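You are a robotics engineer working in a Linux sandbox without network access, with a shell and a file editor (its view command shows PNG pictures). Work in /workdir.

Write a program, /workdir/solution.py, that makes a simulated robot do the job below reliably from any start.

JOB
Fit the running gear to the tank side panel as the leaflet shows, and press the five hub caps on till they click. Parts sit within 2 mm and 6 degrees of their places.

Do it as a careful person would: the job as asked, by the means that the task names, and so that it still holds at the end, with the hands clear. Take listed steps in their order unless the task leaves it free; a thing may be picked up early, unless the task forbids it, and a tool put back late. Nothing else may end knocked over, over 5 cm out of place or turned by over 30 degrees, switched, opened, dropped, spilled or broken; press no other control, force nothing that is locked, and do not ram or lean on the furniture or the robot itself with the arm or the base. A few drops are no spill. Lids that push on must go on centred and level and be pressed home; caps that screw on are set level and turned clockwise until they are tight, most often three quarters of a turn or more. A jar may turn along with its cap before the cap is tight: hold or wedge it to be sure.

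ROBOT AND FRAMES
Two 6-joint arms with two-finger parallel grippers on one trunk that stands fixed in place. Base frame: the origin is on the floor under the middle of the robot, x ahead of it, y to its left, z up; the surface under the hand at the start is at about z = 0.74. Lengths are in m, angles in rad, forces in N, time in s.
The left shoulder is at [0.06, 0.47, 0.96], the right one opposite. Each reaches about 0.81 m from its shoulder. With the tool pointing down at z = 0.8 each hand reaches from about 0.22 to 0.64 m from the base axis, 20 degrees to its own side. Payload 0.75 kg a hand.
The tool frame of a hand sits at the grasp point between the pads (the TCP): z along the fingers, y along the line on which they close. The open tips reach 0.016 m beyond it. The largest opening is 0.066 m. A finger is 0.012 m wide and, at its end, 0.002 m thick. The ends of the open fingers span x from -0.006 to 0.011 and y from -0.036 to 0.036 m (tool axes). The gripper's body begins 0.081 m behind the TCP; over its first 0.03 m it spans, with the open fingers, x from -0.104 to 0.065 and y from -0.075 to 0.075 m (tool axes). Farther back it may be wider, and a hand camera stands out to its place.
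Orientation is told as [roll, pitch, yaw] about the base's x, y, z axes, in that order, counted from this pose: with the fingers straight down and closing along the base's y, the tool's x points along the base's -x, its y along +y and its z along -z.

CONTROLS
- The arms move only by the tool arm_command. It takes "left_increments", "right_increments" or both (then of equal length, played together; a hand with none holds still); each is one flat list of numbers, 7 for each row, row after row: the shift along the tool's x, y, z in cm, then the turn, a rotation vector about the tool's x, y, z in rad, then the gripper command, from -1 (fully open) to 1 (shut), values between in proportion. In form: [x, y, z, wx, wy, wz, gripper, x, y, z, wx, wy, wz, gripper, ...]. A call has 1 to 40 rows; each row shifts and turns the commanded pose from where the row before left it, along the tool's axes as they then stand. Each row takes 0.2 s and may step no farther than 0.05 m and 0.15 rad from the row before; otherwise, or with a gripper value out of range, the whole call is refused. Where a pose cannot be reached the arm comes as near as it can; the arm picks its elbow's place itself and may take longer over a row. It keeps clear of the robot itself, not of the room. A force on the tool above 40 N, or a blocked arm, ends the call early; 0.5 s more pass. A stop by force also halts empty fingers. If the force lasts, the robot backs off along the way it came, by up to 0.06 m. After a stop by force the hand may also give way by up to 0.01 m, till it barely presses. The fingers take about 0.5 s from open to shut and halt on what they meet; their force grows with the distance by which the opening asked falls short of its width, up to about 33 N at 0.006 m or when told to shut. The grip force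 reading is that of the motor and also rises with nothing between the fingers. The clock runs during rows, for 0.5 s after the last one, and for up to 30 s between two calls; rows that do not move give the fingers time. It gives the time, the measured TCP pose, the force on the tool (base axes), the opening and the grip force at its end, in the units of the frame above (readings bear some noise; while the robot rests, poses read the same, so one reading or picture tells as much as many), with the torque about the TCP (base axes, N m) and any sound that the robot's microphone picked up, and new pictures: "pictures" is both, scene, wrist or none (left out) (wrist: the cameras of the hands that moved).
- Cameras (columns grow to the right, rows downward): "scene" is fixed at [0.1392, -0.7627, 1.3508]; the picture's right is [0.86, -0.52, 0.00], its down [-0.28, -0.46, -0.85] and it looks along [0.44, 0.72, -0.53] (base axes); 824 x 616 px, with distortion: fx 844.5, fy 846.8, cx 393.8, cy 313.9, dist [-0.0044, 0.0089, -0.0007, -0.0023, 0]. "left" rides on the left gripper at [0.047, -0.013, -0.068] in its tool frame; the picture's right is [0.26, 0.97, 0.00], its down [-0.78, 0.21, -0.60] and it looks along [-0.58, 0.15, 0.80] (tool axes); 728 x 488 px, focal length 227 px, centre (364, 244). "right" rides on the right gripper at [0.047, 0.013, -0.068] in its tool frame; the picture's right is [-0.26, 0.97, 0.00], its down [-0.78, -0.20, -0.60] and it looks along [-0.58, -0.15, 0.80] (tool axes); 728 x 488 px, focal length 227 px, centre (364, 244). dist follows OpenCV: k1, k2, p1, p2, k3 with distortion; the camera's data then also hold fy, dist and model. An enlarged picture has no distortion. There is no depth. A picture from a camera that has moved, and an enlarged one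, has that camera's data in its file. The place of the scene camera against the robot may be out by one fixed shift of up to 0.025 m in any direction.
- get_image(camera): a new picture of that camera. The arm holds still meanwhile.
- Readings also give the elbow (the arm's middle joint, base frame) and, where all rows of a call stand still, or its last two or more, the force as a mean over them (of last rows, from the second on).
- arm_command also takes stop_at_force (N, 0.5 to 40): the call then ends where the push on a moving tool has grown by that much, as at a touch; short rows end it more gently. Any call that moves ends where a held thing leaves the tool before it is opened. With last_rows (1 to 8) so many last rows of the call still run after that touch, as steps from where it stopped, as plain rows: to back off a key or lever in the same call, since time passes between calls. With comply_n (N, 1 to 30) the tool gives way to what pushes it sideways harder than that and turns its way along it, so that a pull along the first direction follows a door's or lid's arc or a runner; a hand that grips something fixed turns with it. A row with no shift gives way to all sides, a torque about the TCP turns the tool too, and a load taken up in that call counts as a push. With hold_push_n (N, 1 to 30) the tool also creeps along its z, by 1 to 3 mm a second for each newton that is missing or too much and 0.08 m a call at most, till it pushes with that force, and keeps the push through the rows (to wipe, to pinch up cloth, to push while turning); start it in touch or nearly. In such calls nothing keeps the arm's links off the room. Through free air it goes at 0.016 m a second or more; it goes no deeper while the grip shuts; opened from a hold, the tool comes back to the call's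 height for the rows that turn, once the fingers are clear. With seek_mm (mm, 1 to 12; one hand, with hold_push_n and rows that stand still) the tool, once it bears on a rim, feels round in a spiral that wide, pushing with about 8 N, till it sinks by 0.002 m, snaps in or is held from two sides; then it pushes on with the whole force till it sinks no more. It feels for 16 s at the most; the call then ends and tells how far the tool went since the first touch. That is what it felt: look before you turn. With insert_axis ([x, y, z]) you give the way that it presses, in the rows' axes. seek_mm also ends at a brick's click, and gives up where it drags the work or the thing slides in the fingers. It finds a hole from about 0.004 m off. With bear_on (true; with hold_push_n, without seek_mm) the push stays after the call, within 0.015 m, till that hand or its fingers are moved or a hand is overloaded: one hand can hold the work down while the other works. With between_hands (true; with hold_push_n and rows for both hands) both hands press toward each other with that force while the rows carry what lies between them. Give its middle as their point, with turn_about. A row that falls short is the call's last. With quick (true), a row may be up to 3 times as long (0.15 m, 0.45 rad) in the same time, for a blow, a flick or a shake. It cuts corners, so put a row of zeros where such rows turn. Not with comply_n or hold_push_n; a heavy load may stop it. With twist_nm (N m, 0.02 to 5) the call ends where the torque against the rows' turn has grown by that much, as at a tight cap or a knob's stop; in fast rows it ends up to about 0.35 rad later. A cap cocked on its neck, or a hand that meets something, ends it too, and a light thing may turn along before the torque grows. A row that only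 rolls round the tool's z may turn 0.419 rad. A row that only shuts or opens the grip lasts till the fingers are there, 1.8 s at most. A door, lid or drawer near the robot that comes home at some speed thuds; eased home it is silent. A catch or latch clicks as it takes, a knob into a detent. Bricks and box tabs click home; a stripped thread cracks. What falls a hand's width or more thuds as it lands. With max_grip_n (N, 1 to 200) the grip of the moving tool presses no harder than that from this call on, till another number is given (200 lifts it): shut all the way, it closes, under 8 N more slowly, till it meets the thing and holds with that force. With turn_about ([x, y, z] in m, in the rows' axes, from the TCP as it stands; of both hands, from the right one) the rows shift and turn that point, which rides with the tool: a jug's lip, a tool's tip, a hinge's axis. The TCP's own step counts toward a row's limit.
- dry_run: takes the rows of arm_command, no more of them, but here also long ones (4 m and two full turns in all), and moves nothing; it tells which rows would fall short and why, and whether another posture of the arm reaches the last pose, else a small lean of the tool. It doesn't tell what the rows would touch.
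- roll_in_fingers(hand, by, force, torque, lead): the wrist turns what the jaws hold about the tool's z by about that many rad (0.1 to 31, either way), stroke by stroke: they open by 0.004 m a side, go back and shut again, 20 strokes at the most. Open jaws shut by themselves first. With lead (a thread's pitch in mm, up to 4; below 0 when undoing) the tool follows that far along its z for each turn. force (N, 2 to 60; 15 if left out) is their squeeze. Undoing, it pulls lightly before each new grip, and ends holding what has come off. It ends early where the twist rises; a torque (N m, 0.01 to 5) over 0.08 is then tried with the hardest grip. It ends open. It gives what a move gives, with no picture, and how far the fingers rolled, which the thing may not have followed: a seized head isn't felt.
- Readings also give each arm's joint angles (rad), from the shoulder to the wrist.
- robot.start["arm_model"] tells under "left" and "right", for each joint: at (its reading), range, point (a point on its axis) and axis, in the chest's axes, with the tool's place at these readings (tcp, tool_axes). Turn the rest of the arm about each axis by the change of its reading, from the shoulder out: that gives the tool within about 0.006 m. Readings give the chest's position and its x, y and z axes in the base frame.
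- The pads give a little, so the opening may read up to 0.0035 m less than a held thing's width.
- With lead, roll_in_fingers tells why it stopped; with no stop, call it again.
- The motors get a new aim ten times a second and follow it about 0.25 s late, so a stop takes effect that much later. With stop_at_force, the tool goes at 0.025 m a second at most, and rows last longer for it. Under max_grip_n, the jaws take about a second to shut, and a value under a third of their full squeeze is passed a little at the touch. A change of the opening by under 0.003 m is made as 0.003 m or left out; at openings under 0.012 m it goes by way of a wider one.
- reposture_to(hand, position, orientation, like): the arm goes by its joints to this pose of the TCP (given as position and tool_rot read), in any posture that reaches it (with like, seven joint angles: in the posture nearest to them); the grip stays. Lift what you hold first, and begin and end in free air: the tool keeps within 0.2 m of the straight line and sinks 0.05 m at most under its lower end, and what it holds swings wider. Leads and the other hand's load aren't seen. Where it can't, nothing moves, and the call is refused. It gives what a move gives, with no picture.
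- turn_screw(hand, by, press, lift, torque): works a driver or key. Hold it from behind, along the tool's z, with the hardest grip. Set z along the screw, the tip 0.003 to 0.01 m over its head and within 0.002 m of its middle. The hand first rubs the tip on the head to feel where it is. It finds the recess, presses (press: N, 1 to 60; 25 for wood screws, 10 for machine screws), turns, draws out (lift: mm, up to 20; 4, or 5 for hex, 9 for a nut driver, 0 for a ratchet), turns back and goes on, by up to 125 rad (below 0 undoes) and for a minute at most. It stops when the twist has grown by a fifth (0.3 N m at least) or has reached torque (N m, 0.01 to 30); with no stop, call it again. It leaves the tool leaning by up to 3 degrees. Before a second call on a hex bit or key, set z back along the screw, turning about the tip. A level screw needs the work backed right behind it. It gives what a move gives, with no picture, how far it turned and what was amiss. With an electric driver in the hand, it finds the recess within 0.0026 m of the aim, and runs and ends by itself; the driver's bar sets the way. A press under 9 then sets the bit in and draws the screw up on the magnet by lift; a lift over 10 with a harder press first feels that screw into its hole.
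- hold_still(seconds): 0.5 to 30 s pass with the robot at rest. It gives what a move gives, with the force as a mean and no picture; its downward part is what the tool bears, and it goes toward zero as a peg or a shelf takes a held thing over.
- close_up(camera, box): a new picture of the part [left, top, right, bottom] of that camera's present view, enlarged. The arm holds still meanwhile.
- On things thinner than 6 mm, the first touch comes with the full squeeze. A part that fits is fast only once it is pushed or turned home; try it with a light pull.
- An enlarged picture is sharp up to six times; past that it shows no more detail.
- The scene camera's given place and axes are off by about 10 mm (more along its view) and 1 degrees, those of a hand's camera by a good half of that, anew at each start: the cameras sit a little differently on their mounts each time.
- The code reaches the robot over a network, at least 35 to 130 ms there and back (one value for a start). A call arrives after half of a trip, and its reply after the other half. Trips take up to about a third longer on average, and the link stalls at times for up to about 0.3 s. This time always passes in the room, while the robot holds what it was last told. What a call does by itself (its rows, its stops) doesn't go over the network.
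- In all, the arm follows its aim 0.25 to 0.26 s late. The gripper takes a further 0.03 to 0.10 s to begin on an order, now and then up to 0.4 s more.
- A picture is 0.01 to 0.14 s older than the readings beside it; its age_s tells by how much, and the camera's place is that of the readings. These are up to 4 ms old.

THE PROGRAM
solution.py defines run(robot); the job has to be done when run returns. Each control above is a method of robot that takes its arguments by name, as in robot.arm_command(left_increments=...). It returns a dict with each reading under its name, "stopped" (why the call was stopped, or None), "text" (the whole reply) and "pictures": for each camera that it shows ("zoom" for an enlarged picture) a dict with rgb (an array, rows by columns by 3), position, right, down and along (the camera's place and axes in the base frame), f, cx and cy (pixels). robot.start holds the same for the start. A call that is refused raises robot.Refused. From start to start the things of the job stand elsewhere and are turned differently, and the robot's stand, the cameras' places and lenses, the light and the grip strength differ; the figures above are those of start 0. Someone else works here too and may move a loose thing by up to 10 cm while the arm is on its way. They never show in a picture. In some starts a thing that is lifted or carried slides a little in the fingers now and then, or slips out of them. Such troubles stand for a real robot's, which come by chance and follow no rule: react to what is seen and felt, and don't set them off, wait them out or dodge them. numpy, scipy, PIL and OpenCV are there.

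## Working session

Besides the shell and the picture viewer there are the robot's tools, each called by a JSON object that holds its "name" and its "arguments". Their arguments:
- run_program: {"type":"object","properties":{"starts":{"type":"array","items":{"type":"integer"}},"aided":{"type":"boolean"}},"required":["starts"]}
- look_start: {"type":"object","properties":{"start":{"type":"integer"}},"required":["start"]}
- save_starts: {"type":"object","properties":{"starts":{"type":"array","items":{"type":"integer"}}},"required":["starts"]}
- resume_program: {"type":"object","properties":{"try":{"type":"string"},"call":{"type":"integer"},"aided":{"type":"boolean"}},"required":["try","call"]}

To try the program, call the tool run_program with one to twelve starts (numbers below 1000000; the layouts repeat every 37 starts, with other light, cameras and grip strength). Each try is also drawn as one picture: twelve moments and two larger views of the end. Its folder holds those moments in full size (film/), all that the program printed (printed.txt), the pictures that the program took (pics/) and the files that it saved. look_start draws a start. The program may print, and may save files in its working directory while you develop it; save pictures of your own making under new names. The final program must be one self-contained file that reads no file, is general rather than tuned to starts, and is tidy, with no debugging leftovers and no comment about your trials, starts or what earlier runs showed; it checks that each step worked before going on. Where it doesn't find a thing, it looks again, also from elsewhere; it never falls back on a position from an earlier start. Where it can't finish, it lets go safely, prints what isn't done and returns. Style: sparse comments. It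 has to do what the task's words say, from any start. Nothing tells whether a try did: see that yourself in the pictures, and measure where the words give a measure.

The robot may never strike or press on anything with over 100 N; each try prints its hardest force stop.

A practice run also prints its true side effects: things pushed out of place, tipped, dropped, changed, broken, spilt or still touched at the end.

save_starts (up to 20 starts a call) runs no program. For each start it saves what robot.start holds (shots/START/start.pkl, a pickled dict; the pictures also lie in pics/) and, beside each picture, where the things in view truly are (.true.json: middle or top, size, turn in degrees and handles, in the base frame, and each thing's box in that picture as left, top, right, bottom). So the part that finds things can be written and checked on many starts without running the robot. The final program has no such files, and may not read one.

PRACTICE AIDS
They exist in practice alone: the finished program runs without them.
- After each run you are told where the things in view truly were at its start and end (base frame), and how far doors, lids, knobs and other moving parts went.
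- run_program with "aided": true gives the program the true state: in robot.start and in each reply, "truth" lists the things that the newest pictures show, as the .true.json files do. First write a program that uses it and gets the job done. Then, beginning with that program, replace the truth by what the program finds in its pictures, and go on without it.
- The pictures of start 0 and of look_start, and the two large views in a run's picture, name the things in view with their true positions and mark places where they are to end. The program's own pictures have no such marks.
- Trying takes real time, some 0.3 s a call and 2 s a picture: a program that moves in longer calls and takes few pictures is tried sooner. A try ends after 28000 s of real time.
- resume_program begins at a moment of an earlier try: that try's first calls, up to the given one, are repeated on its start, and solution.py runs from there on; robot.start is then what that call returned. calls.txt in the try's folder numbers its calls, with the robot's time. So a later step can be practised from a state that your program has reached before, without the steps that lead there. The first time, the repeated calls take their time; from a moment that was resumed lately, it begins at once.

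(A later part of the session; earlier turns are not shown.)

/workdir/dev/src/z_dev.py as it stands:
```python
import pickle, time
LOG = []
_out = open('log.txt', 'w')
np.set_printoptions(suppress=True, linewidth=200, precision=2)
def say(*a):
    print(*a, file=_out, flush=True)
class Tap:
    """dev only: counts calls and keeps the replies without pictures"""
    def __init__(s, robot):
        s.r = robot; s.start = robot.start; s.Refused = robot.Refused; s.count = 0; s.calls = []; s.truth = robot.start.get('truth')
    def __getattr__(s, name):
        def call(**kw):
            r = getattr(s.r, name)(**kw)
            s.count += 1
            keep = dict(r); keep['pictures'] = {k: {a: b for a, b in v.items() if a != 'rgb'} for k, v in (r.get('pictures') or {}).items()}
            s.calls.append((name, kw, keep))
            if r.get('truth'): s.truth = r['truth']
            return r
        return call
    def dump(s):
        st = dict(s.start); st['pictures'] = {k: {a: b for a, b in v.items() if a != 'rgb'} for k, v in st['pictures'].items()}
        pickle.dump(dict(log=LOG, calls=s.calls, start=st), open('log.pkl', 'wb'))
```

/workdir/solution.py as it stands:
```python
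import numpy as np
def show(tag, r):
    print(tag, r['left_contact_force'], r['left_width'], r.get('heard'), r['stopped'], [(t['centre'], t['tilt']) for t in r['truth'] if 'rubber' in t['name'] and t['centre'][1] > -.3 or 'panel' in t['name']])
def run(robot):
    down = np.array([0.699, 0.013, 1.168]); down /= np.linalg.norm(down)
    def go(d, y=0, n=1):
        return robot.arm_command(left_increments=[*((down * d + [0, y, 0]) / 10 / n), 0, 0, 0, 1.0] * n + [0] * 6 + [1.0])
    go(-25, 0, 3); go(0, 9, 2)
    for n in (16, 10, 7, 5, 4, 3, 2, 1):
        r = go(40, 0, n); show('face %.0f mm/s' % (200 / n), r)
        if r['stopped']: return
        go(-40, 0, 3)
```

```bash
cd /workdir; ls dev dev/src; wc -l dev/src/*; cat dev/build.sh
```

```text
dev:
base.py
build.sh
cat.sh
collect1.py
collect2.py
collect3.py
ev.py
fit.py
kin.py
lay.py
ld.py
mont.py
mounts.pkl
sh.py
solution_014.py
src
sub.py
t1.py
t10.py
t11.py
t12.py
t13.py
t14.py
t15.py
t16.py
t16b.py
t16c.py
t17.py
t18.py
t19.py
t2.py
t20.py
t21.py
t22.py
t23.py
t24.py
t25.py
t3.py
t30.py
t31.py
t32.py
t33.py
t34.py
t35.py
t36.py
t4.py
t5.py
t6.py
t7.py
t8.py
t9.py
tab.py
views.pkl
vis.py

dev/src:
a_core.py
b_grid.py
c_shapes.py
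d_find.py
e_arm.py
f_bench.py
g_hands.py
h_job.py
x_main.py
x_probe.py
x_test1.py
x_test2.py
x_test3.py
z_dev.py
  148 dev/src/a_core.py
  188 dev/src/b_grid.py
  229 dev/src/c_shapes.py
  162 dev/src/d_find.py
  202 dev/src/e_arm.py
  248 dev/src/f_bench.py
  205 dev/src/g_hands.py
  284 dev/src/h_job.py
    8 dev/src/x_main.py
   14 dev/src/x_probe.py
   34 dev/src/x_test1.py
   50 dev/src/x_test2.py
   56 dev/src/x_test3.py
   22 dev/src/z_dev.py
 1850 total
#!/bin/bash
# dev build: build.sh main.py  (keeps #D lines);  final build: build.sh final
cd /workdir/dev/src
if [ "$1" = final ]; then cat [a-h]_*.py | grep -v '#D$' > /workdir/solution.py
else cat [a-h]_*.py z_dev.py "$@" > /workdir/solution.py; fi
```

```bash
cd /workdir/dev/src; cat g_hands.py
```

```text
# ---------------------------------------------------------------- handling parts

class Hands:
    """Both arms; one works while the other waits aside."""
    # joint stiffness, N m per rad
    STIFFNESS = np.array([43.0, 260, 300, 20, 80, 10])

    def __init__(self, robot, bench):
        self.bench = bench
        self.arms = [Arm(robot, name) for name in ('left', 'right')]
        self.parked = set()

    def park(self, arm):
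        if arm not in self.parked:
            self.move(arm, arm.outward((0.26, 0.4, 1.02)))
            self.parked.add(arm)

    def move(self, arm, tool):
        self.parked.discard(arm)
        for _ in range(3):
            if not arm.synced:
                self.rise(arm)
                arm.sync()
            if arm.follow(self.bench.route(arm, arm.solve(tool)), trust=0.3):
                return
            self.check_grip(arm)
        self.fail(arm, tool, 'the arm cannot get there')

    def fail(self, arm, tool, why):
        arm.failures.append(tool)
        raise Setback(why)

    def travel(self, arm, tool):
        for other in self.arms:
            if other is not arm:
                self.park(other)
        self.move(arm, tool)

    def step(self, arm, tool, trust=0.5):
        if not np.isfinite(strain(arm.solve(tool), 0.25, 0.015)):
            self.fail(arm, tool, 'the pose is out of reach')
        if not arm.line(tool, trust):
            self.check_grip(arm)
            self.fail(arm, tool, 'the hand was stopped')

    def rise(self, arm, up=UP):
        """Draws the hand straight back till it and its load are above all that is on the bench."""
        tool = arm.predict(arm.goal)
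        lowest = min(arm.load.moved(tool).lowest if arm.held else 1, apply(tool, TIP * UP)[2])
        if up[2] < 0.99:
            tool, lowest = shifted(tool, 0.015 * up), lowest + 0.015 * up[2]
            arm.line(tool)
        if lowest < CARRY_HEIGHT - 5 * MM:
            arm.line(shifted(tool, (CARRY_HEIGHT - lowest) * UP), trust=0.3)

    def look_at(self, point, distance, unlike=()):
        arm, tool = self.bench.vantage(self.arms, point, distance, unlike)
        if arm is None:
            return None, None
        self.travel(arm, tool)
        return arm, arm.look()

    def measure(self, arm, view, part, doubt):
        """Fits a part anew in a close-up; gives None if too little of it is in sight."""
        zoom = self.bench.mask_before(arm.close_up(view, part.middle, part.kind.radius + 0.012), part)
        weight, facing = (traced(zoom, part.kind, part.foot[None], part.axis[None])[2],
                          part.kind.outline(part.foot[None], part.axis[None], zoom.eye)[2])
        found = fit([zoom], [part], doubt) if weight.sum() > 0.45 * (part.kind.weights * facing).sum() else None
        if found: LOG.append(('load', arm.name, part.kind.name, found.part.foot, found.part.axis, found.share, arm.robot.count))  #D
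        return found

    def check_grip(self, arm):
        if arm.held and arm.width < 0.6 * min(2 * arm.held.kind.radius, arm.held.kind.height):
            arm.held = None
            raise Setback('the part has left the fingers', arm.tool[:3, 3])

    def check_load(self, arm, free=True):
        """Looks where the held part is now, in the hand and over the bench."""
        self.check_grip(arm)
        view, load = arm.look(free), arm.load
        zoom = arm.close_up(view, apply(view.T, arm.held.middle), load.kind.radius + 0.012)
        zoom.T = arm.mount
        found = fit([zoom], [load], doubt_of((1, 0.5, 1), (0.03, 0.02)), 0)
        if found.share < 0.6:
            say('  kept %.3f %.2f' % found[1:])  #D
            starts = [load.moved(pose(p=load.middle) @ turn(1, angle) @ pose(p=-load.middle)) for angle in (0, -0.3, 0.3)]
            slid = fit([zoom], starts, doubt_of((3, 0.6, 3), (0.2, 0.03 if abs(load.axis[1]) < 0.2 else 0.3)), 3)
            found = slid if slid.share > max(found.share + 0.1, 0.5) else found
        if found.share > 0.5:
            arm.held = found.part.moved(np.linalg.inv(arm.mount))
        part = arm.held.moved(view.T)
        say('  load', arm.load.middle * 1e3, np.degrees([pitch_of(arm.load.axis), arm.load.axis[1]]), 'share %.2f' % found.share, '' if view.fixed else 'UNFIXED', 'w %.1f' % (arm.width * 1e3), 'at', part.foot * 1e3, 'tilt %.1f' % np.degrees(part.tilt), '#', arm.robot.count)  #D
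        LOG.append(('load', arm.name, part.kind.name, part.foot, part.axis, found.share, arm.robot.count))  #D
        return part

    def pick(self, part, grasp):
        """Closes in on a part in steps, looking at each, and lifts it."""
        arm, tool, up = grasp.arm, grasp.tool, grasp.up
        say('pick', part.kind.name, part.middle * 1e3, part.axis, arm.name, 'cost %.1f' % grasp.cost, 'pitch %.0f' % np.degrees(pitch_of(part.axis @ tool[:3, :3])), 'skew %.2f' % (part.axis @ tool[:3, 1]), arm.solve(tool), '#', arm.robot.count)  #D
        self.bench.loose.remove(part)
        try:
            arm.opening = grasp.opening
            self.travel(arm, shifted(tool, 0.02 * up + 0.035 * UP))
            for height in (0.02, 0.008, 0):
                found = self.measure(arm, arm.look(), part, doubt_of(2, 0.02))
                if found: say('  seen', (found.part.middle - part.middle) * 1e3, 'share %.2f' % found.share, 'tool off', difference(tool, arm.tool)[:3] * 1e3, '#', arm.robot.count)  #D
                if found and found.share < (0.45 if height == 0.02 else 0.35):
                    raise Setback('the part is no longer there')
                if found and found.share > 0.5:
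                    shift = (found.part.middle - part.middle) * (1, 1, 0)
                    tool, part = shifted(tool, shift), part.moved(pose(p=shift))
                self.step(arm, shifted(tool, height * up))
            for _ in range(4):
                arm.look()
                off = difference(tool, arm.tool)[:3]
                say('  grip', off * 1e3)  #D
                if abs(off @ up) < 1.5 * MM and norm(off) < 2.5 * MM:
                    break
                if norm(off) > 5 * MM:
                    self.fail(arm, tool, 'something is in the way of the fingers')
                self.step(arm, tool)
        except Setback as setback:
            raise Setback(setback, part.middle)
        arm.trust = 0.0
        held = part.moved(np.linalg.inv(arm.tool))
        arm.grip(0)
        axis = held.axis if abs(held.axis[1]) > 0.5 else unit(held.axis * (1, 0, 1))
        arm.held = Part(part.kind, held.middle * (1, 0, 1) - axis * part.kind.height / 2, axis).moved(np.linalg.inv(arm.mount))
        self.check_grip(arm)
        self.rise(arm, up)
        self.check_load(arm)

    def release(self, arm):
        part = arm.held.moved(arm.tool @ arm.mount)
        arm.held = None
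        arm.grip(opening_for(part.kind))
        self.rise(arm)
        return part

    def set_down(self, arm, tool):
        say('set down', arm.name, arm.load.moved(tool).middle * 1e3, arm.load.moved(tool).axis, arm.solve(tool), '#', arm.robot.count)  #D
        self.travel(arm, shifted(tool, CARRY_HEIGHT * UP))
        for height in (0.012, 0.003, 0):
            self.check_load(arm)
            tips = apply(tool, finger_points(arm.width, 1, np.array([TIP])))[:, 2].min()
            self.step(arm, shifted(tool, (height - min(arm.load.moved(tool).lowest, tips)) * UP), 0.5 * (height > 0))
        return self.release(arm)

    def aim(self, arm, tool, foot):
        """The tool pose, near the given one, that holds the load upright with its foot at a point."""
        R = swing(tool[:3, :3] @ arm.load.axis, UP) @ tool[:3, :3]
        return pose(R, foot - R @ arm.load.foot)

    def line_up(self, arm, tool, top):
        """Brings the held part down step by step till it hangs just over the top of a pin."""
        planned = arm.load
        self.travel(arm, self.aim(arm, tool, top + 0.022 * UP))
        for count, height in enumerate((10, 5, 2.5, 1.5) + (9, 5, 2.5, 1.5) * 3):
            part = self.check_load(arm)
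            if norm(arm.load.middle - planned.middle) > 3 * MM or angle_between(arm.load.axis, planned.axis) > 0.12:
                raise Setback('the part has slid in the fingers')
            off = part.foot - top
            say('  over', off * 1e3)  #D
            if off[2] < 6 * MM and norm(off[:2]) < (0.8 + 0.04 * count) * MM and part.tilt < 0.025:
                return
            self.step(arm, self.aim(arm, tool, top + height * MM * UP))
        raise Setback('the part does not come to rest over its pin')

    def mount(self, arm, tool, seat, pin, slide):
        """Threads the held part on its pin and lets go of it there; a cap is pressed home first."""
        top = pin.foot + pin.kind.height * UP
        self.line_up(arm, tool, top)
        arm.sounds = ''
        if seat.kind is CAP:
            self.step(arm, self.aim(arm, tool, seat.foot + MM * UP), 0)
            self.press(arm, seat)
        else:
            self.step(arm, self.aim(arm, tool, top - 0.012 * UP), 0)
            off = self.check_load(arm, False).foot - top
            say('  in', off * 1e3)  #D
            if off[2] > -8 * MM or norm(off[:2]) > 2.5 * MM:
                raise Setback('the part does not go on its pin')
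            self.step(arm, self.aim(arm, tool, seat.foot + slide * UP), 0)
        self.release(arm)

    def press(self, arm, seat):
        """Lets the motors press down through the held cap, harder and harder till it clicks."""
        rest = arm.command
        point = arm.load.moved(arm.chain.tool(arm.reading)).foot
        push = arm.chain.torques(arm.reading, point, -UP) / self.STIFFNESS
        try:
            for force in range(6, 29, 4):
                if 'snap' in arm.sounds or not arm.send([rest + force * push], rest=2):
                    break
                off = self.check_load(arm, False).foot - seat.foot
                say('  press', force, off * 1e3, arm.reply[arm.name + '_contact_force'])  #D
                if 'snap' not in arm.sounds and (off[2] > 4 * MM and force > 6 or norm(off[:2]) > 3 * MM):
                    break
        finally:
            if arm.synced:
                arm.send([rest])
        if 'snap' not in arm.sounds:
            raise Setback('the cap does not click')
```

```bash
cd /workdir/dev/src; cat h_job.py; cat x_main.py; cat z_dev.py
```

```text
# ---------------------------------------------------------------- the job

# the leaflet's steps: the part, its pin counted from the drive end, and the height of its seat in mm
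STEPS = [(COVER, 0, 4), (DRIVE, 0, 14), (IDLER, 6, 11), (RUBBER, 1, 9), (RUBBER, 5, 9), (STEEL, 4, 9), (STEEL, 2, 9), (STEEL, 3, 9),
         *((CAP, pin, 31) for pin in range(1, 6))]
# in the robot's frame, as for the left arm: place, lean, azimuth
LOOKOUTS = [((0.38, 0.28, 0.96), 0, 0), ((0.42, 0.36, 0.94), -0.1, 0.45), ((0.36, 0.14, 0.95), 0.1, -0.3),
            ((0.36, 0.02, 0.98), 0.2, -0.2), ((0.40, 0.50, 0.97), 0, 0.5), ((0.42, 0.20, 1.0), -0.2, 0)]
SURVEY = [(-0.1, 0.34), (0.1, 0.34), (0.12, 0.11), (-0.1, 0.11), (-0.1, -0.11), (0.12, -0.11), (0.1, -0.34), (-0.1, -0.34)]
CLOSER_SURVEY = [(x, y) for i, y in enumerate(np.linspace(0.42, -0.42, 7)) for x in (-0.15, 0.02, 0.15)[::(-1) ** i]]


class Job:
    def __init__(self, robot):
        self.bench = Bench()
        self.hands = Hands(robot, self.bench)
        self.seats, self.hints, self.examined = [], [], []

    def find_bearings(self, arm):
        """Finds the board, and moves the arm's origin to its middle."""
        views = []
        for lookout in LOOKOUTS * 2:
            self.hands.travel(arm, arm.outward(*lookout))
            views += [view for view in [arm.look()] if view.fixed]
            middle = find_board(views) if len(views) >= 3 else None
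            if middle is not None:
                return arm.move_origin(middle)
        raise Setback('the board cannot be found')

    def survey(self, points, distance):
        views = [self.hands.look_at(np.r_[point, 0], distance)[1] for point in points]
        return [view for view in views if view and view.fixed]

    def find_pins(self, frame):
        """Measures the pins one by one; gives the panel's pose that suits them, if enough of them agree."""
        self.bench.place_panel(frame)
        pairs = []
        for group in (self.bench.pins[:2], self.bench.pins[2:5], self.bench.pins[5:]):
            arm, view = self.hands.look_at(np.mean([pin.middle for pin in group], 0), 0.15)
            for pin in group if view and view.fixed else []:
                found = self.hands.measure(arm, view, pin, doubt_of((3, 3, 0.05), 0.001))
                if found: say('  pin', found.part.foot * 1e3, '%.2f' % found.share)  #D
                if found and found.share > 0.45:
                    pairs.append((pin.foot[:2] @ (1, 1j), found.part.foot[:2] @ (1, 1j)))
        while len(pairs) >= 4:
            model, seen = np.array(pairs).T
            angle = np.angle(np.vdot(model - model.mean(), seen - seen.mean()))
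            shift = seen.mean() - np.exp(1j * angle) * model.mean()
            errors = np.abs(np.exp(1j * angle) * model + shift - seen)
            say('  errors', errors * 1e3)  #D
            if errors.max() < 0.7 * MM:
                return shifted(turn(2, angle), (shift.real, shift.imag, 0)) @ frame
            del pairs[errors.argmax()]
        return None

    def get_acquainted(self):
        """Finds the board, the leaflet, the panel and the loose parts."""
        for arm in self.hands.arms:
            self.find_bearings(arm)
        self.bench.leaflet = pose(p=(BOARD_HALF[0] + 0.015, 0, 0)), 0.5
        views = []
        for points, distance in (SURVEY, 0.22), (CLOSER_SURVEY[4:-4:2], 0.19), (CLOSER_SURVEY[5:-4:2], 0.19):
            views += self.survey(points, distance)
            leaflet, panel = find_leaflet(views), find_panel(views)
            if leaflet is not None and panel is not None:
                self.bench.leaflet = leaflet, LEAFLET_HALF + 0.015
                panel = self.find_pins(panel)
                if panel is not None:
                    break
        else:
            raise Setback('the panel cannot be found')
        self.bench.place_panel(panel)
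        say('panel', panel[:3, 3] * 1e3, [pin.foot[:2] * 1e3 for pin in self.bench.pins[::6]])  #D
        self.seats = [Part(kind, self.bench.pins[pin].foot + height * MM * UP) for kind, pin, height in STEPS]
        for view in views:
            self.notice(view)
        self.take_stock(self.open_seats())

    def open_seats(self, kind=None):
        return [seat for seat in self.seats if seat not in self.bench.mounted and kind in (None, seat.kind)]

    def stock(self, kind):
        return [part for part in self.bench.loose if part.kind is kind]

    def notice(self, view, thorough=False):
        """Notes the spots in a view where there seem to be parts that are not known yet."""
        self.bench.mask_known(view, plate=not thorough)
        spots = [(score * (0.8 + 0.2 * unit(view.eye - spot.middle)[2]), spot) for score, spot in spot_parts(view, 0.3)
                 if not any(overlap(spot, part, 6 * MM) for part in self.bench.loose)]
        self.hints += spots
        return spots

    def examine(self, spot, thorough):
        """Takes a close look at a spot, from two sides if need be, and adds what lies there to the loose parts."""
        self.examined.append(spot)
        zooms = []
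        for _ in range(3):
            arm, view = self.hands.look_at(spot.middle, 0.145, zooms)
            near = [pair for pair in self.notice(view, thorough) if overlap(pair[1], spot, 0.012)] if view else []
            if not near:
                say('nothing at', spot.kind.name, spot.foot * 1e3)  #D
                return
            spot = max(near, key=lambda pair: pair[0])[1]
            zooms.append(self.bench.mask_before(arm.close_up(view, spot.middle, spot.kind.radius + 0.016), spot))
            if spot.kind is CAP and len(zooms) == 1:
                continue
            found = identify(zooms[-2:], spot)
            say('examined', found.part.kind.name, found.part.middle * 1e3, found.part.axis, '%.2f' % found.share, '#', arm.robot.count)  #D
            LOG.append(('load', arm.name, found.part.kind.name, found.part.foot, found.part.axis, found.share, arm.robot.count))  #D
            if found.share > (0.68 if len(zooms) == 1 else 0.55):
                return self.bench.loose.append(at_rest(found.part))

    def take_stock(self, seats, near=None):
        """Looks about till there is a loose part for each of the seats, starting where one was last seen."""
        # where to look, from how far, whether on the panel too, and the least score that is then worth a close look
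        rounds = [([], 0, False, 0.7)]
        if near is not None:
            around = [near[:2] + 0.09 * np.array(way) for way in ((1, 0), (0, 1), (-1, 0), (0, -1))]
            rounds += [([near[:2]], 0.2, False, 0.6), (around, 0.18, False, 0.6), ([near[:2]], 0.15, True, 0.45), (SURVEY, 0.22, False, 0.55)]
        rounds += [([], 0, False, 0.5), (CLOSER_SURVEY, 0.17, True, 0.35)]
        last = np.zeros(3) if near is None else near
        for points, distance, thorough, least in rounds:
            for point in [None] + points:
                for view in self.survey([point] if point is not None else [], distance):
                    self.notice(view, thorough)
                while True:
                    missing = {seat.kind for seat in seats if len(self.stock(seat.kind)) < sum(other.kind is seat.kind for other in seats)}
                    if not missing:
                        return
                    akin = GREEN_WHEELS if missing.intersection(GREEN_WHEELS) else ()
                    hints = [(score * (1 if spot.kind in missing else 0.8 * (spot.kind in akin)), spot) for score, spot in self.hints
                             if not any(overlap(spot, other, 6 * MM) for other in self.bench.loose + self.examined)]
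                    hints = [(score - 0.25 * norm(spot.foot - last), spot) for score, spot in hints
                             if score > (least if point is (points or [None])[-1] else max(least, 0.75))]
                    if not hints:
                        break
                    spot = max(hints, key=lambda pair: pair[0])[1]
                    last = spot.foot
                    self.examine(spot, thorough)
            self.examined.clear()
            self.hints = [pair for pair in self.hints if pair[0] < least]

    def part_for(self, seat, near=None):
        """The parts of a kind go to their seats in the order in which they lie along the board."""
        parts = sorted(self.stock(seat.kind), key=lambda part: part.middle[1])
        seats = sorted(self.open_seats(seat.kind), key=lambda other: other.foot[1])
        if len(parts) == len(seats) and near is None:
            return parts[seats.index(seat)]
        return min(parts, key=lambda part: norm(part.middle - (seat.foot if near is None else near)), default=None)

    def put_aside(self, arm, plan):
        part = self.hands.set_down(arm, plan.relay(arm)[1])
        self.hints, self.examined = [(1.0, Part(part.kind, part.middle * (1, 1, 0)))], []
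        return part.middle

    def recover(self, setback):
        say('SETBACK', setback, setback.place)  #D
        for arm in self.hands.arms:
            if not arm.held and arm.opening == 0:
                arm.grip(0.03)
            self.hands.rise(arm)
        if setback.place is not None:
            self.hints, self.examined = [], []
        return setback.place

    def fetch_early(self):
        """Brings forward the parts that would be hard to get at behind the mounted wheels."""
        bench = self.bench
        for index, seat in enumerate(self.seats):
            loose = list(bench.loose)
            for earlier in self.seats[:index]:
                bench.loose = [part for part in bench.loose if part is not self.part_for(earlier)]
                bench.mounted.append(earlier)
            part = self.part_for(seat)
            plan = part and Plan(bench, self.hands.arms, part, seat)
            later = plan.grasp().cost if plan and part.middle[0] > bench.panel[0, 3] else 0
            if later > 7:
                plan.insist_on_relay()
            bench.loose, bench.mounted = loose, []
            grasp = plan.grasp() if later > 7 else None
            if grasp: say('early?', part.kind.name, part.middle * 1e3, '%.1f %.1f' % (later, grasp.cost))  #D
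            if grasp and grasp.cost < later - 1:
                try:
                    self.hands.pick(part, grasp)
                    near = self.put_aside(grasp.arm, plan)
                except Setback as setback:
                    near = self.recover(setback)
                self.let_go()
                self.take_stock(self.open_seats(seat.kind), near)

    def is_seated(self, seat, arm=None):
        """Looks whether a part sits in its place; at first from where the arm is, if one is given."""
        views = []
        for _ in range(3):
            arm, view = (arm, arm.look()) if arm and not views else self.hands.look_at(seat.middle, 0.14, views)
            found = view and self.hands.measure(arm, view, seat, doubt_of(1, 0.03))
            if found: say('  SEATED', seat.kind.name, (found.part.foot - seat.foot) * 1e3, 'tilt %.1f' % np.degrees(found.part.tilt), '%.2f' % found.share, '#', arm.robot.count)  #D
            if found and found.share > 0.5 and norm(found.part.foot - seat.foot) < 1.6 * MM and found.part.tilt < 0.09:
                return True
            views += [view] if view else []
        return False

    def deliver(self, arm, plan, pin):
        """Mounts the held part, or else sets it down; gives the place where it then lies loose."""
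        for _ in range(4):
            cost, tool, slide = plan.mount(arm)
            if not cost < plan.onward[arm][pitch_index(pitch_of(arm.load.axis))] + 1.5 and not cost < plan.relay(arm)[0]:
                break
            say('mount', plan.seat.kind.name, plan.seat.foot * 1e3, 'cost %.1f' % cost, slide, arm.solve(tool))  #D
            try:
                self.hands.mount(arm, tool, plan.seat, pin, slide)
            except Setback as setback:
                if not arm.held:
                    raise
                self.recover(setback)
                continue
            if plan.seat.kind is CAP or self.is_seated(plan.seat, arm):
                return None
            raise Setback('the part does not sit right', plan.seat.middle)
        return self.put_aside(arm, plan)

    def carry_out(self, seat, pin):
        near = None
        for _ in range(10):
            try:
                self.let_go()
                if near is not None or not self.stock(seat.kind):
                    self.take_stock(self.open_seats(seat.kind), near)
                part = self.part_for(seat, near)
                if part is None:
                    return
                plan = Plan(self.bench, self.hands.arms, part, seat)
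                grasp = plan.grasp()
                if grasp.arm is None:
                    return
                self.hands.pick(part, grasp)
                near = self.deliver(grasp.arm, plan, pin)
                if near is None:
                    return self.bench.mounted.append(seat)
            except Setback as setback:
                near = self.recover(setback)
                if near is not None and seat.kind is not CAP and norm(near - seat.middle) < 0.08 and self.is_seated(seat):
                    return self.bench.mounted.append(seat)

    def let_go(self):
        """Sets down whatever a hand still holds."""
        for arm in self.hands.arms:
            if arm.held:
                self.put_aside(arm, Plan(self.bench, self.hands.arms, arm.held, self.open_seats(arm.held.kind)[0]))

    def withdraw(self):
        """Leaves both hands empty and out of the way."""
        for _ in range(3):
            try:
                self.let_go()
                for arm in self.hands.arms:
                    self.hands.park(arm)
                return
            except Setback as setback:
                self.recover(setback)

    def work(self):
        self.get_acquainted()
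        self.fetch_early()
        for _ in range(2):
            for seat, (_, pin, _) in zip(self.seats, STEPS):
                beneath = [other for other in self.open_seats() if overlap(other, seat) and other.foot[2] < seat.foot[2]]
                if seat in self.open_seats() and not beneath:
                    self.carry_out(seat, self.bench.pins[pin])
        for seat in list(self.bench.mounted):  #D
            if seat.kind is CAP: self.is_seated(seat)  #D


def run(robot):
    job = Job(robot)
    try:
        job.work()
    except Setback as setback:
        print('Giving up:', setback)
    job.withdraw()
    undone = [seat.kind.name for seat in job.open_seats()] if job.seats else ['everything']
    print('Not fitted: ' + ', '.join(undone) if undone else 'All parts are fitted and the caps have clicked.')
_run = run
def run(robot):
    robot = Tap(robot); t0 = time.process_time()
    try: _run(robot)
    except Exception:
        import traceback; say('CRASH', traceback.format_exc()); raise
    finally:
        say('calls', robot.count, 'time', robot.calls[-1][2].get('time_s'), 'cpu %.0f' % (time.process_time() - t0)); robot.dump()
import pickle, time
LOG = []
_out = open('log.txt', 'w')
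np.set_printoptions(suppress=True, linewidth=200, precision=2)
def say(*a):
    print(*a, file=_out, flush=True)
class Tap:
    """dev only: counts calls and keeps the replies without pictures"""
    def __init__(s, robot):
        s.r = robot; s.start = robot.start; s.Refused = robot.Refused; s.count = 0; s.calls = []; s.truth = robot.start.get('truth')
    def __getattr__(s, name):
        def call(**kw):
            r = getattr(s.r, name)(**kw)
            s.count += 1
            keep = dict(r); keep['pictures'] = {k: {a: b for a, b in v.items() if a != 'rgb'} for k, v in (r.get('pictures') or {}).items()}
            s.calls.append((name, kw, keep))
            if r.get('truth'): s.truth = r['truth']
            return r
        return call
    def dump(s):
        st = dict(s.start); st['pictures'] = {k: {a: b for a, b in v.items() if a != 'rgb'} for k, v in st['pictures'].items()}
        pickle.dump(dict(log=LOG, calls=s.calls, start=st), open('log.pkl', 'wb'))
```

```bash
cd /workdir/dev/src; cat a_core.py e_arm.py
```

```text
"""Fits the running gear to the tank side panel and presses the hub caps on.

Everything is reckoned in the frame of the cutting mat, whose grid tells the hand cameras where they are.
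"""
import collections
import functools
import itertools

import cv2
import numpy as np
from scipy import ndimage
from scipy.spatial.transform import Rotation

MM = 1e-3
UP = np.array([0.0, 0.0, 1.0])
TABLE_HEIGHT = 0.74
BOARD_THICKNESS = 0.008
BOARD_HALF = np.array([0.15, 0.40])
MAJOR, MINOR = 0.05, 0.01
MAT_COLOUR = np.array([66.0, 97, 133])


class Setback(Exception):
    """A step did not work out; it may be tried again. The place tells where a part was last known to be."""

    def __init__(self, why, place=None):
        super().__init__(why)
        self.place = place


# ---------------------------------------------------------------- geometry

def norm(v):
    return np.linalg.norm(v, axis=-1)


def unit(v):
    return v / np.maximum(norm(v), 1e-12)[..., None]


def expm(v):
    return Rotation.from_rotvec(v).as_matrix()


def logm(R):
    return Rotation.from_matrix(R).as_rotvec()


def orthonormal(columns):
    u, _, vt = np.linalg.svd(np.array(columns, float).T)
    return u @ vt


def pose(R=np.eye(3), p=(0, 0, 0)):
    T = np.zeros(np.broadcast_shapes(np.shape(R)[:-2], np.shape(p)[:-1]) + (4, 4))
    T[..., :3, :3], T[..., :3, 3], T[..., 3, 3] = R, p, 1
    return T


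def turn(axis, angle):
    """Pose turned about the x, y or z axis (0, 1, 2)."""
    i, j = (axis + 1) % 3, (axis + 2) % 3
    T = np.tile(np.eye(4), np.shape(angle) + (1, 1))
    T[..., i, i] = T[..., j, j] = np.cos(angle)
    T[..., j, i] = np.sin(angle)
    T[..., i, j] = -T[..., j, i]
    return T


def apply(T, points):
    return points @ np.swapaxes(T[..., :3, :3], -1, -2) + (T[..., None, :3, 3] if T.ndim > 2 else T[:3, 3])


def shifted(T, by):
    return pose(p=by) @ T


def difference(A, B):
    """Shift and turn that lead from pose A to pose B."""
    return np.concatenate([B[..., :3, 3] - A[..., :3, 3], logm(B[..., :3, :3] @ np.swapaxes(A[..., :3, :3], -1, -2))], -1)


def swing(a, b):
    """Smallest rotation that takes direction a to direction b."""
    across = np.cross(a, b)
    return expm(unit(across + [1e-12, 0, 0]) * np.arctan2(norm(across), a @ b))


def angle_between(a, b):
    return np.arccos(np.clip((a * b).sum(-1), -1, 1))


def leaning(azimuth, lean):
    """Tool pointing down, its fingers leaning out toward the azimuth."""
    return turn(2, azimuth) @ turn(1, np.pi - np.asarray(lean))


class Chain:
    """Waist, shoulder, elbow and a spherical wrist; all angles are zero with the arm straight up."""
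    USED = [0, 1, 3, 4, 5, 6]
    AXES = [2, 1, 1, 2, 1, 2]

    def __init__(self, model, chest):
        points = np.array(model['point'])[self.USED] + chest
        tcp = pose(orthonormal(model['tool_axes']), np.array(model['tcp']) + chest)
        self.shoulder = points[1]
        self.links = norm(np.diff([points[1], points[2], points[4], tcp[:3, 3]], axis=0))
        home = self.solve(tcp)
        self.sign = np.sign((self.joints(home)[2] * np.array(model['axis'])[self.USED]).sum(1))
        self.zero = home - self.sign * np.array(model['at'])[self.USED]

    def from_readings(self, angles):
        return self.zero + self.sign * np.array(angles)[self.USED]

    def joints(self, q):
        """Tool pose, and each joint's place and axis."""
        upper, fore, hand = self.links
        T, places, axes = pose(p=self.shoulder), [], []
        for j, (axis, link) in enumerate(zip(self.AXES, (0, upper, fore, 0, 0, hand))):
            T = T @ turn(axis, q[..., j])
            places.append(T[..., :3, 3])
            axes.append(T[..., :3, axis])
            T = T @ pose(p=(0, 0, link))
        return T, np.stack(places, -2), np.stack(axes, -2)

    def tool(self, q):
        return self.joints(q)[0]

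    def solve(self, T):
        upper, fore, hand = self.links
        w = T[..., :3, 3] - hand * T[..., :3, 2] - self.shoulder
        waist = np.arctan2(w[..., 1], w[..., 0])
        elbow = np.arccos(np.clip(((w * w).sum(-1) - upper ** 2 - fore ** 2) / (2 * upper * fore), -1, 1))
        lift = np.arctan2(norm(w[..., :2]), w[..., 2]) - np.arctan2(fore * np.sin(elbow), upper + fore * np.cos(elbow))
        M = turn(1, -lift - elbow) @ turn(2, -waist) @ T
        return np.stack([waist, lift, elbow, np.arctan2(M[..., 1, 2], M[..., 0, 2]),
                         np.arccos(np.clip(M[..., 2, 2], -1, 1)), np.arctan2(M[..., 2, 1], -M[..., 2, 0])], -1)

    def torques(self, q, point, force):
        _, places, axes = self.joints(q)
        return (np.cross(point[..., None, :] - places, force) * axes).sum(-1)

    def load(self, q):
        """How much of the arm's own weight bears on each joint."""
        T, places, _ = self.joints(q)
        ends = [places[..., 1, :], places[..., 2, :], places[..., 4, :], T[..., :3, 3]]
        return sum(self.torques(q, (a + b) / 2, -UP) * (np.arange(6) < count)
                   for a, b, count in zip(ends, ends[1:], (2, 3, 6)))


# ---------------------------------------------------------------- arms

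class Arm:
    """One arm with its camera. It learns its own errors from every picture that the grid has fixed."""
    PLAY = np.array([1.5, 0, 0, 0, 1.0, 0]) * 1e-3
    DRAG = np.array([0, 30, 25, 0, 0, 0]) * 1e-3
    STILL = np.array([0.5, 1.0, 2.0, 2.0, 2.0, 2.0]) * 1e-3
    # base shift, joint offsets, joint sag, camera shift, camera turn
    DOUBT = np.r_[0.3, 0.3, 0.002, [0.03] * 6, [0.02] * 6, 0.005, 0.005, 0.008, [0.008] * 3]
    NOISE = np.repeat([0.8 * MM, 0.003], 3)

    def __init__(self, robot, name):
        start = robot.start
        self.robot, self.name = robot, name
        self.chain = Chain(start['arm_model'][name], np.array(start['chest position']))
        self.side = np.sign(self.chain.shoulder[1])
        self.sounds = ''
        self.note(start)
        picture = start['pictures'][name]
        camera = pose(orthonormal([picture['right'], picture['down'], picture['along']]), picture['position'])
        self.mount = self.nominal = np.linalg.inv(self.chain.tool(self.reading)) @ camera
        self.expected = np.r_[0, 0, -TABLE_HEIGHT - BOARD_THICKNESS, np.zeros(18)]
        self.errors, self.spread = self.expected.copy(), np.diag(self.DOUBT ** 2)
        self.fixes, self.failures = [], []
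        self.command, self.goal = self.reading.copy(), self.reading.copy()
        self.way, self.bias, self.residual, self.trust = np.zeros(6), np.zeros(6), np.zeros(6), 0.0
        self.opening, self.held = OPENING, None
        self.synced = False

    def note(self, reply):
        self.reply = reply
        self.sounds += str(reply.get('heard', ''))
        self.reading = self.chain.from_readings(reply[self.name + '_joint angles'])
        self.width = reply[self.name + '_width']

    def predict(self, q, errors=None):
        e = self.errors if errors is None else errors
        return pose(p=e[:3]) @ self.chain.tool(q + e[3:9] + e[9:15] * self.chain.load(q))

    def solve(self, T):
        e = self.errors
        bare = self.chain.solve(pose(p=-e[:3]) @ T) - e[3:9]
        return bare - e[9:15] * self.chain.load(bare - e[9:15] * self.chain.load(bare))

    def mounting(self, errors):
        return self.nominal @ pose(expm(errors[18:]), errors[15:18])

    def sensitivity(self, q):
        cameras = [self.predict(q, e) @ self.mounting(e) for e in self.errors + np.r_[np.zeros((1, 21)), 1e-5 * np.eye(21)]]
        return cameras[0], np.stack([difference(cameras[0], T) / 1e-5 for T in cameras[1:]], -1)

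    def calibrate(self):
        q, cameras = (np.array(column) for column in zip(*self.fixes))
        for _ in range(2):
            T, J = self.sensitivity(q)
            error = difference(T, cameras) / self.NOISE
            weight = 1 / (1 + norm(error) / 8)
            J = (J / self.NOISE[:, None] * weight[:, None, None]).reshape(-1, 21)
            self.spread = np.linalg.inv(J.T @ J + np.diag(self.DOUBT ** -2))
            self.errors = self.errors + self.spread @ (J.T @ (error * weight[:, None]).ravel()
                                                       + (self.expected - self.errors) / self.DOUBT ** 2)
        self.mount = self.mounting(self.errors)

    def move_origin(self, by):
        self.errors[:3] -= by
        self.expected[:3] -= by
        self.fixes = [(q, shifted(camera, -by)) for q, camera in self.fixes]

    @property
    def joints(self):
        return self.reading + self.residual

    @property
    def tool(self):
        return self.predict(self.joints)

    @property
    def shoulder(self):
        return self.chain.shoulder + self.errors[:3]

    @property
    def load(self):
        """The held part, in the tool's frame."""
        return self.held.moved(self.mount)

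    def outward(self, place, lean=0.0, azimuth=0.0):
        """A tool pose that faces away from the shoulder. The place is in the robot's frame, as for the left arm."""
        place = np.multiply(place, (1, self.side, 1))
        x, y, _ = place - self.chain.shoulder
        return shifted(leaning(np.arctan2(y, x) + azimuth * self.side, lean), place + self.errors[:3])

    def mask(self, view):
        if not self.held:
            tool = view.T @ np.linalg.inv(self.mount)
            for side in (1, -1):
                hide(view, apply(tool, finger_points(self.width, side, np.linspace(-0.081, TIP, 20))), 2.5 * MM)
        return view

    def look(self, free=True):
        """Takes a picture and learns from it where the hand is. A hand that bears on something teaches nothing."""
        picture = self.robot.get_image(camera=self.name)['pictures'][self.name]
        expected, J = self.sensitivity(self.reading)
        doubt = min(4 * MM + 3 * np.sqrt(np.trace(J[:3] @ self.spread @ J[:3].T)), 0.05)
        if norm(difference(expected, self.tool @ self.mount)[:3]) > doubt:
            self.residual = np.zeros(6)
        view = View(picture, self.tool @ self.mount)
        guess = view.T  #D
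        localise(view, doubt)
        LOG.append(('doubt', doubt, expected))  #D
        LOG.append(('look', self.name, self.reading.copy(), guess, view.T, view.fixed, self.width, self.robot.count))  #D
        if view.fixed:
            if free and all(np.abs(q - self.reading).max() > 0.1 for q, _ in self.fixes):
                self.fixes.append((self.reading, view.T))
                self.calibrate()
            self.residual = self.solve(view.T @ np.linalg.inv(self.mount)) - self.reading
        return self.mask(view)

    def close_up(self, view, point, radius):
        """An enlarged picture round a point, taken from where the view was taken."""
        half = np.clip(radius * view.f / view.depth(point) / view.size[1], 1 / 12, 1 / 2) * view.size
        corner = np.clip(view.pixels(point) - half, 0, view.size - 2 * half)
        box = [int(v) for v in np.r_[corner, corner + 2 * half]]
        zoom = View(self.robot.close_up(camera=self.name, box=box)['pictures']['zoom'], view.T, view.white)
        zoom.fixed = view.fixed
        LOG.append(('zoom', self.name, view.T, view.fixed, self.width, self.robot.count))  #D
        return self.mask(zoom)

    def sync(self):
        """Tells the motors a pose outright, so that the steps that follow start from a known one."""
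        T = self.chain.tool(self.reading)
        orientation = Rotation.from_matrix(T[:3, :3] @ np.diag([-1.0, 1, -1])).as_euler('xyz')
        command = self.reading
        try:
            self.note(self.robot.reposture_to(hand=self.name, position=T[:3, 3].tolist(), orientation=orientation.tolist(),
                                              like=list(self.reply[self.name + '_joint angles'])))
        except self.robot.Refused:
            return
        LOG.append(('sync', self.name, command, self.reading.copy(), self.reply['text']))  #D
        self.restart(command, True)

    def restart(self, command, synced):
        self.command, self.goal, self.synced = command, self.joints, synced
        self.way, self.bias, self.trust = np.zeros(6), np.zeros(6), 0.0

    def send(self, commands, stride=0.04, rest=1, **options):
        """Plays joint commands as rows; tells whether all of them ran."""
        poses = [self.chain.tool(self.command)]
        for a, b in zip([self.command] + commands, commands):
            probe = self.chain.tool(np.linspace(a, b, 9))
            steps = difference(probe[:-1], probe[1:])
            count = 8 * max(norm(steps[:, :3]).max() / stride, norm(steps[:, 3:]).max() / 0.12, np.abs(b - a).max() / 1.6)
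            poses += list(self.chain.tool(np.linspace(a, b, int(count) + 2)[1:]))
        poses += poses[-1:] * rest
        grip = float(np.clip(1 - 2 * self.opening / OPENING, -1, 1))
        steps = np.linalg.inv(poses[:-1]) @ np.array(poses[1:])
        rows = np.c_[100 * steps[:, :3, 3], logm(steps[:, :3, :3]), np.full(len(steps), grip)]
        for first in range(0, len(rows), 40):
            self.note(self.robot.arm_command(**{self.name + '_increments': rows[first:first + 40].ravel().tolist()}, **options))
            if self.reply.get('heard'): say('  heard', self.reply['heard'], '#', self.robot.count)  #D
            if self.reply['stopped'] or 'out of reach' in self.reply['text']:
                say('STOPPED', self.name, self.reply['stopped'], [l for l in self.reply['text'].split('\n') if 'out of reach' in l], '#', self.robot.count)  #D
                self.restart(self.reading, False)
                return False
        self.command = ([self.command] + commands)[-1]
        return True

    def follow(self, path, trust=1.0, **options):
        """Moves through joint targets. Each command leads its joint by the play, so that the joint does not trail.

        The trust tells how much of the error that is left afterwards is made up for in the next move.
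        """
        error = self.trust * (self.joints - self.goal)
        self.bias, self.goal, self.trust = np.clip(self.bias - error, -0.04, 0.04), self.goal + error, trust
        commands = []
        for q in path:
            moving = np.abs(q - self.goal) > self.STILL
            way = np.where(moving, np.sign(q - self.goal), self.way)
            if np.abs(q - self.goal).max() > 0.02 and np.any(way != self.way):
                commands.append(self.goal + self.lead(self.goal, way))
            self.goal, self.way = q, way
            commands.append(q + self.lead(q, way))
        was = self.reading  #D
        done = self.send(commands, **options)
        LOG.append(('move', self.name, was, self.command.copy(), self.way.copy(), self.reading.copy(), self.goal.copy(), self.chain.load(self.goal), done))  #D
        return done

    def line(self, goal, trust=0.5, **options):
        start = self.predict(self.goal)
        step = difference(start, goal)
        shares = np.linspace(0, 1, int(norm(step[:3]) / 0.02) + 2)[1:, None]
        return self.follow(list(self.solve(pose(expm(shares * step[3:]) @ start[:3, :3], start[:3, 3] + shares * step[:3]))),
                           trust, **options)

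    def grip(self, opening):
        self.opening = min(opening, OPENING)
        self.send([], rest=3)

    def lead(self, q, way):
        load = self.chain.load(q)
        return self.bias + way * self.PLAY + np.where(way * load < 0, way * self.DRAG * np.abs(load), 0)
```

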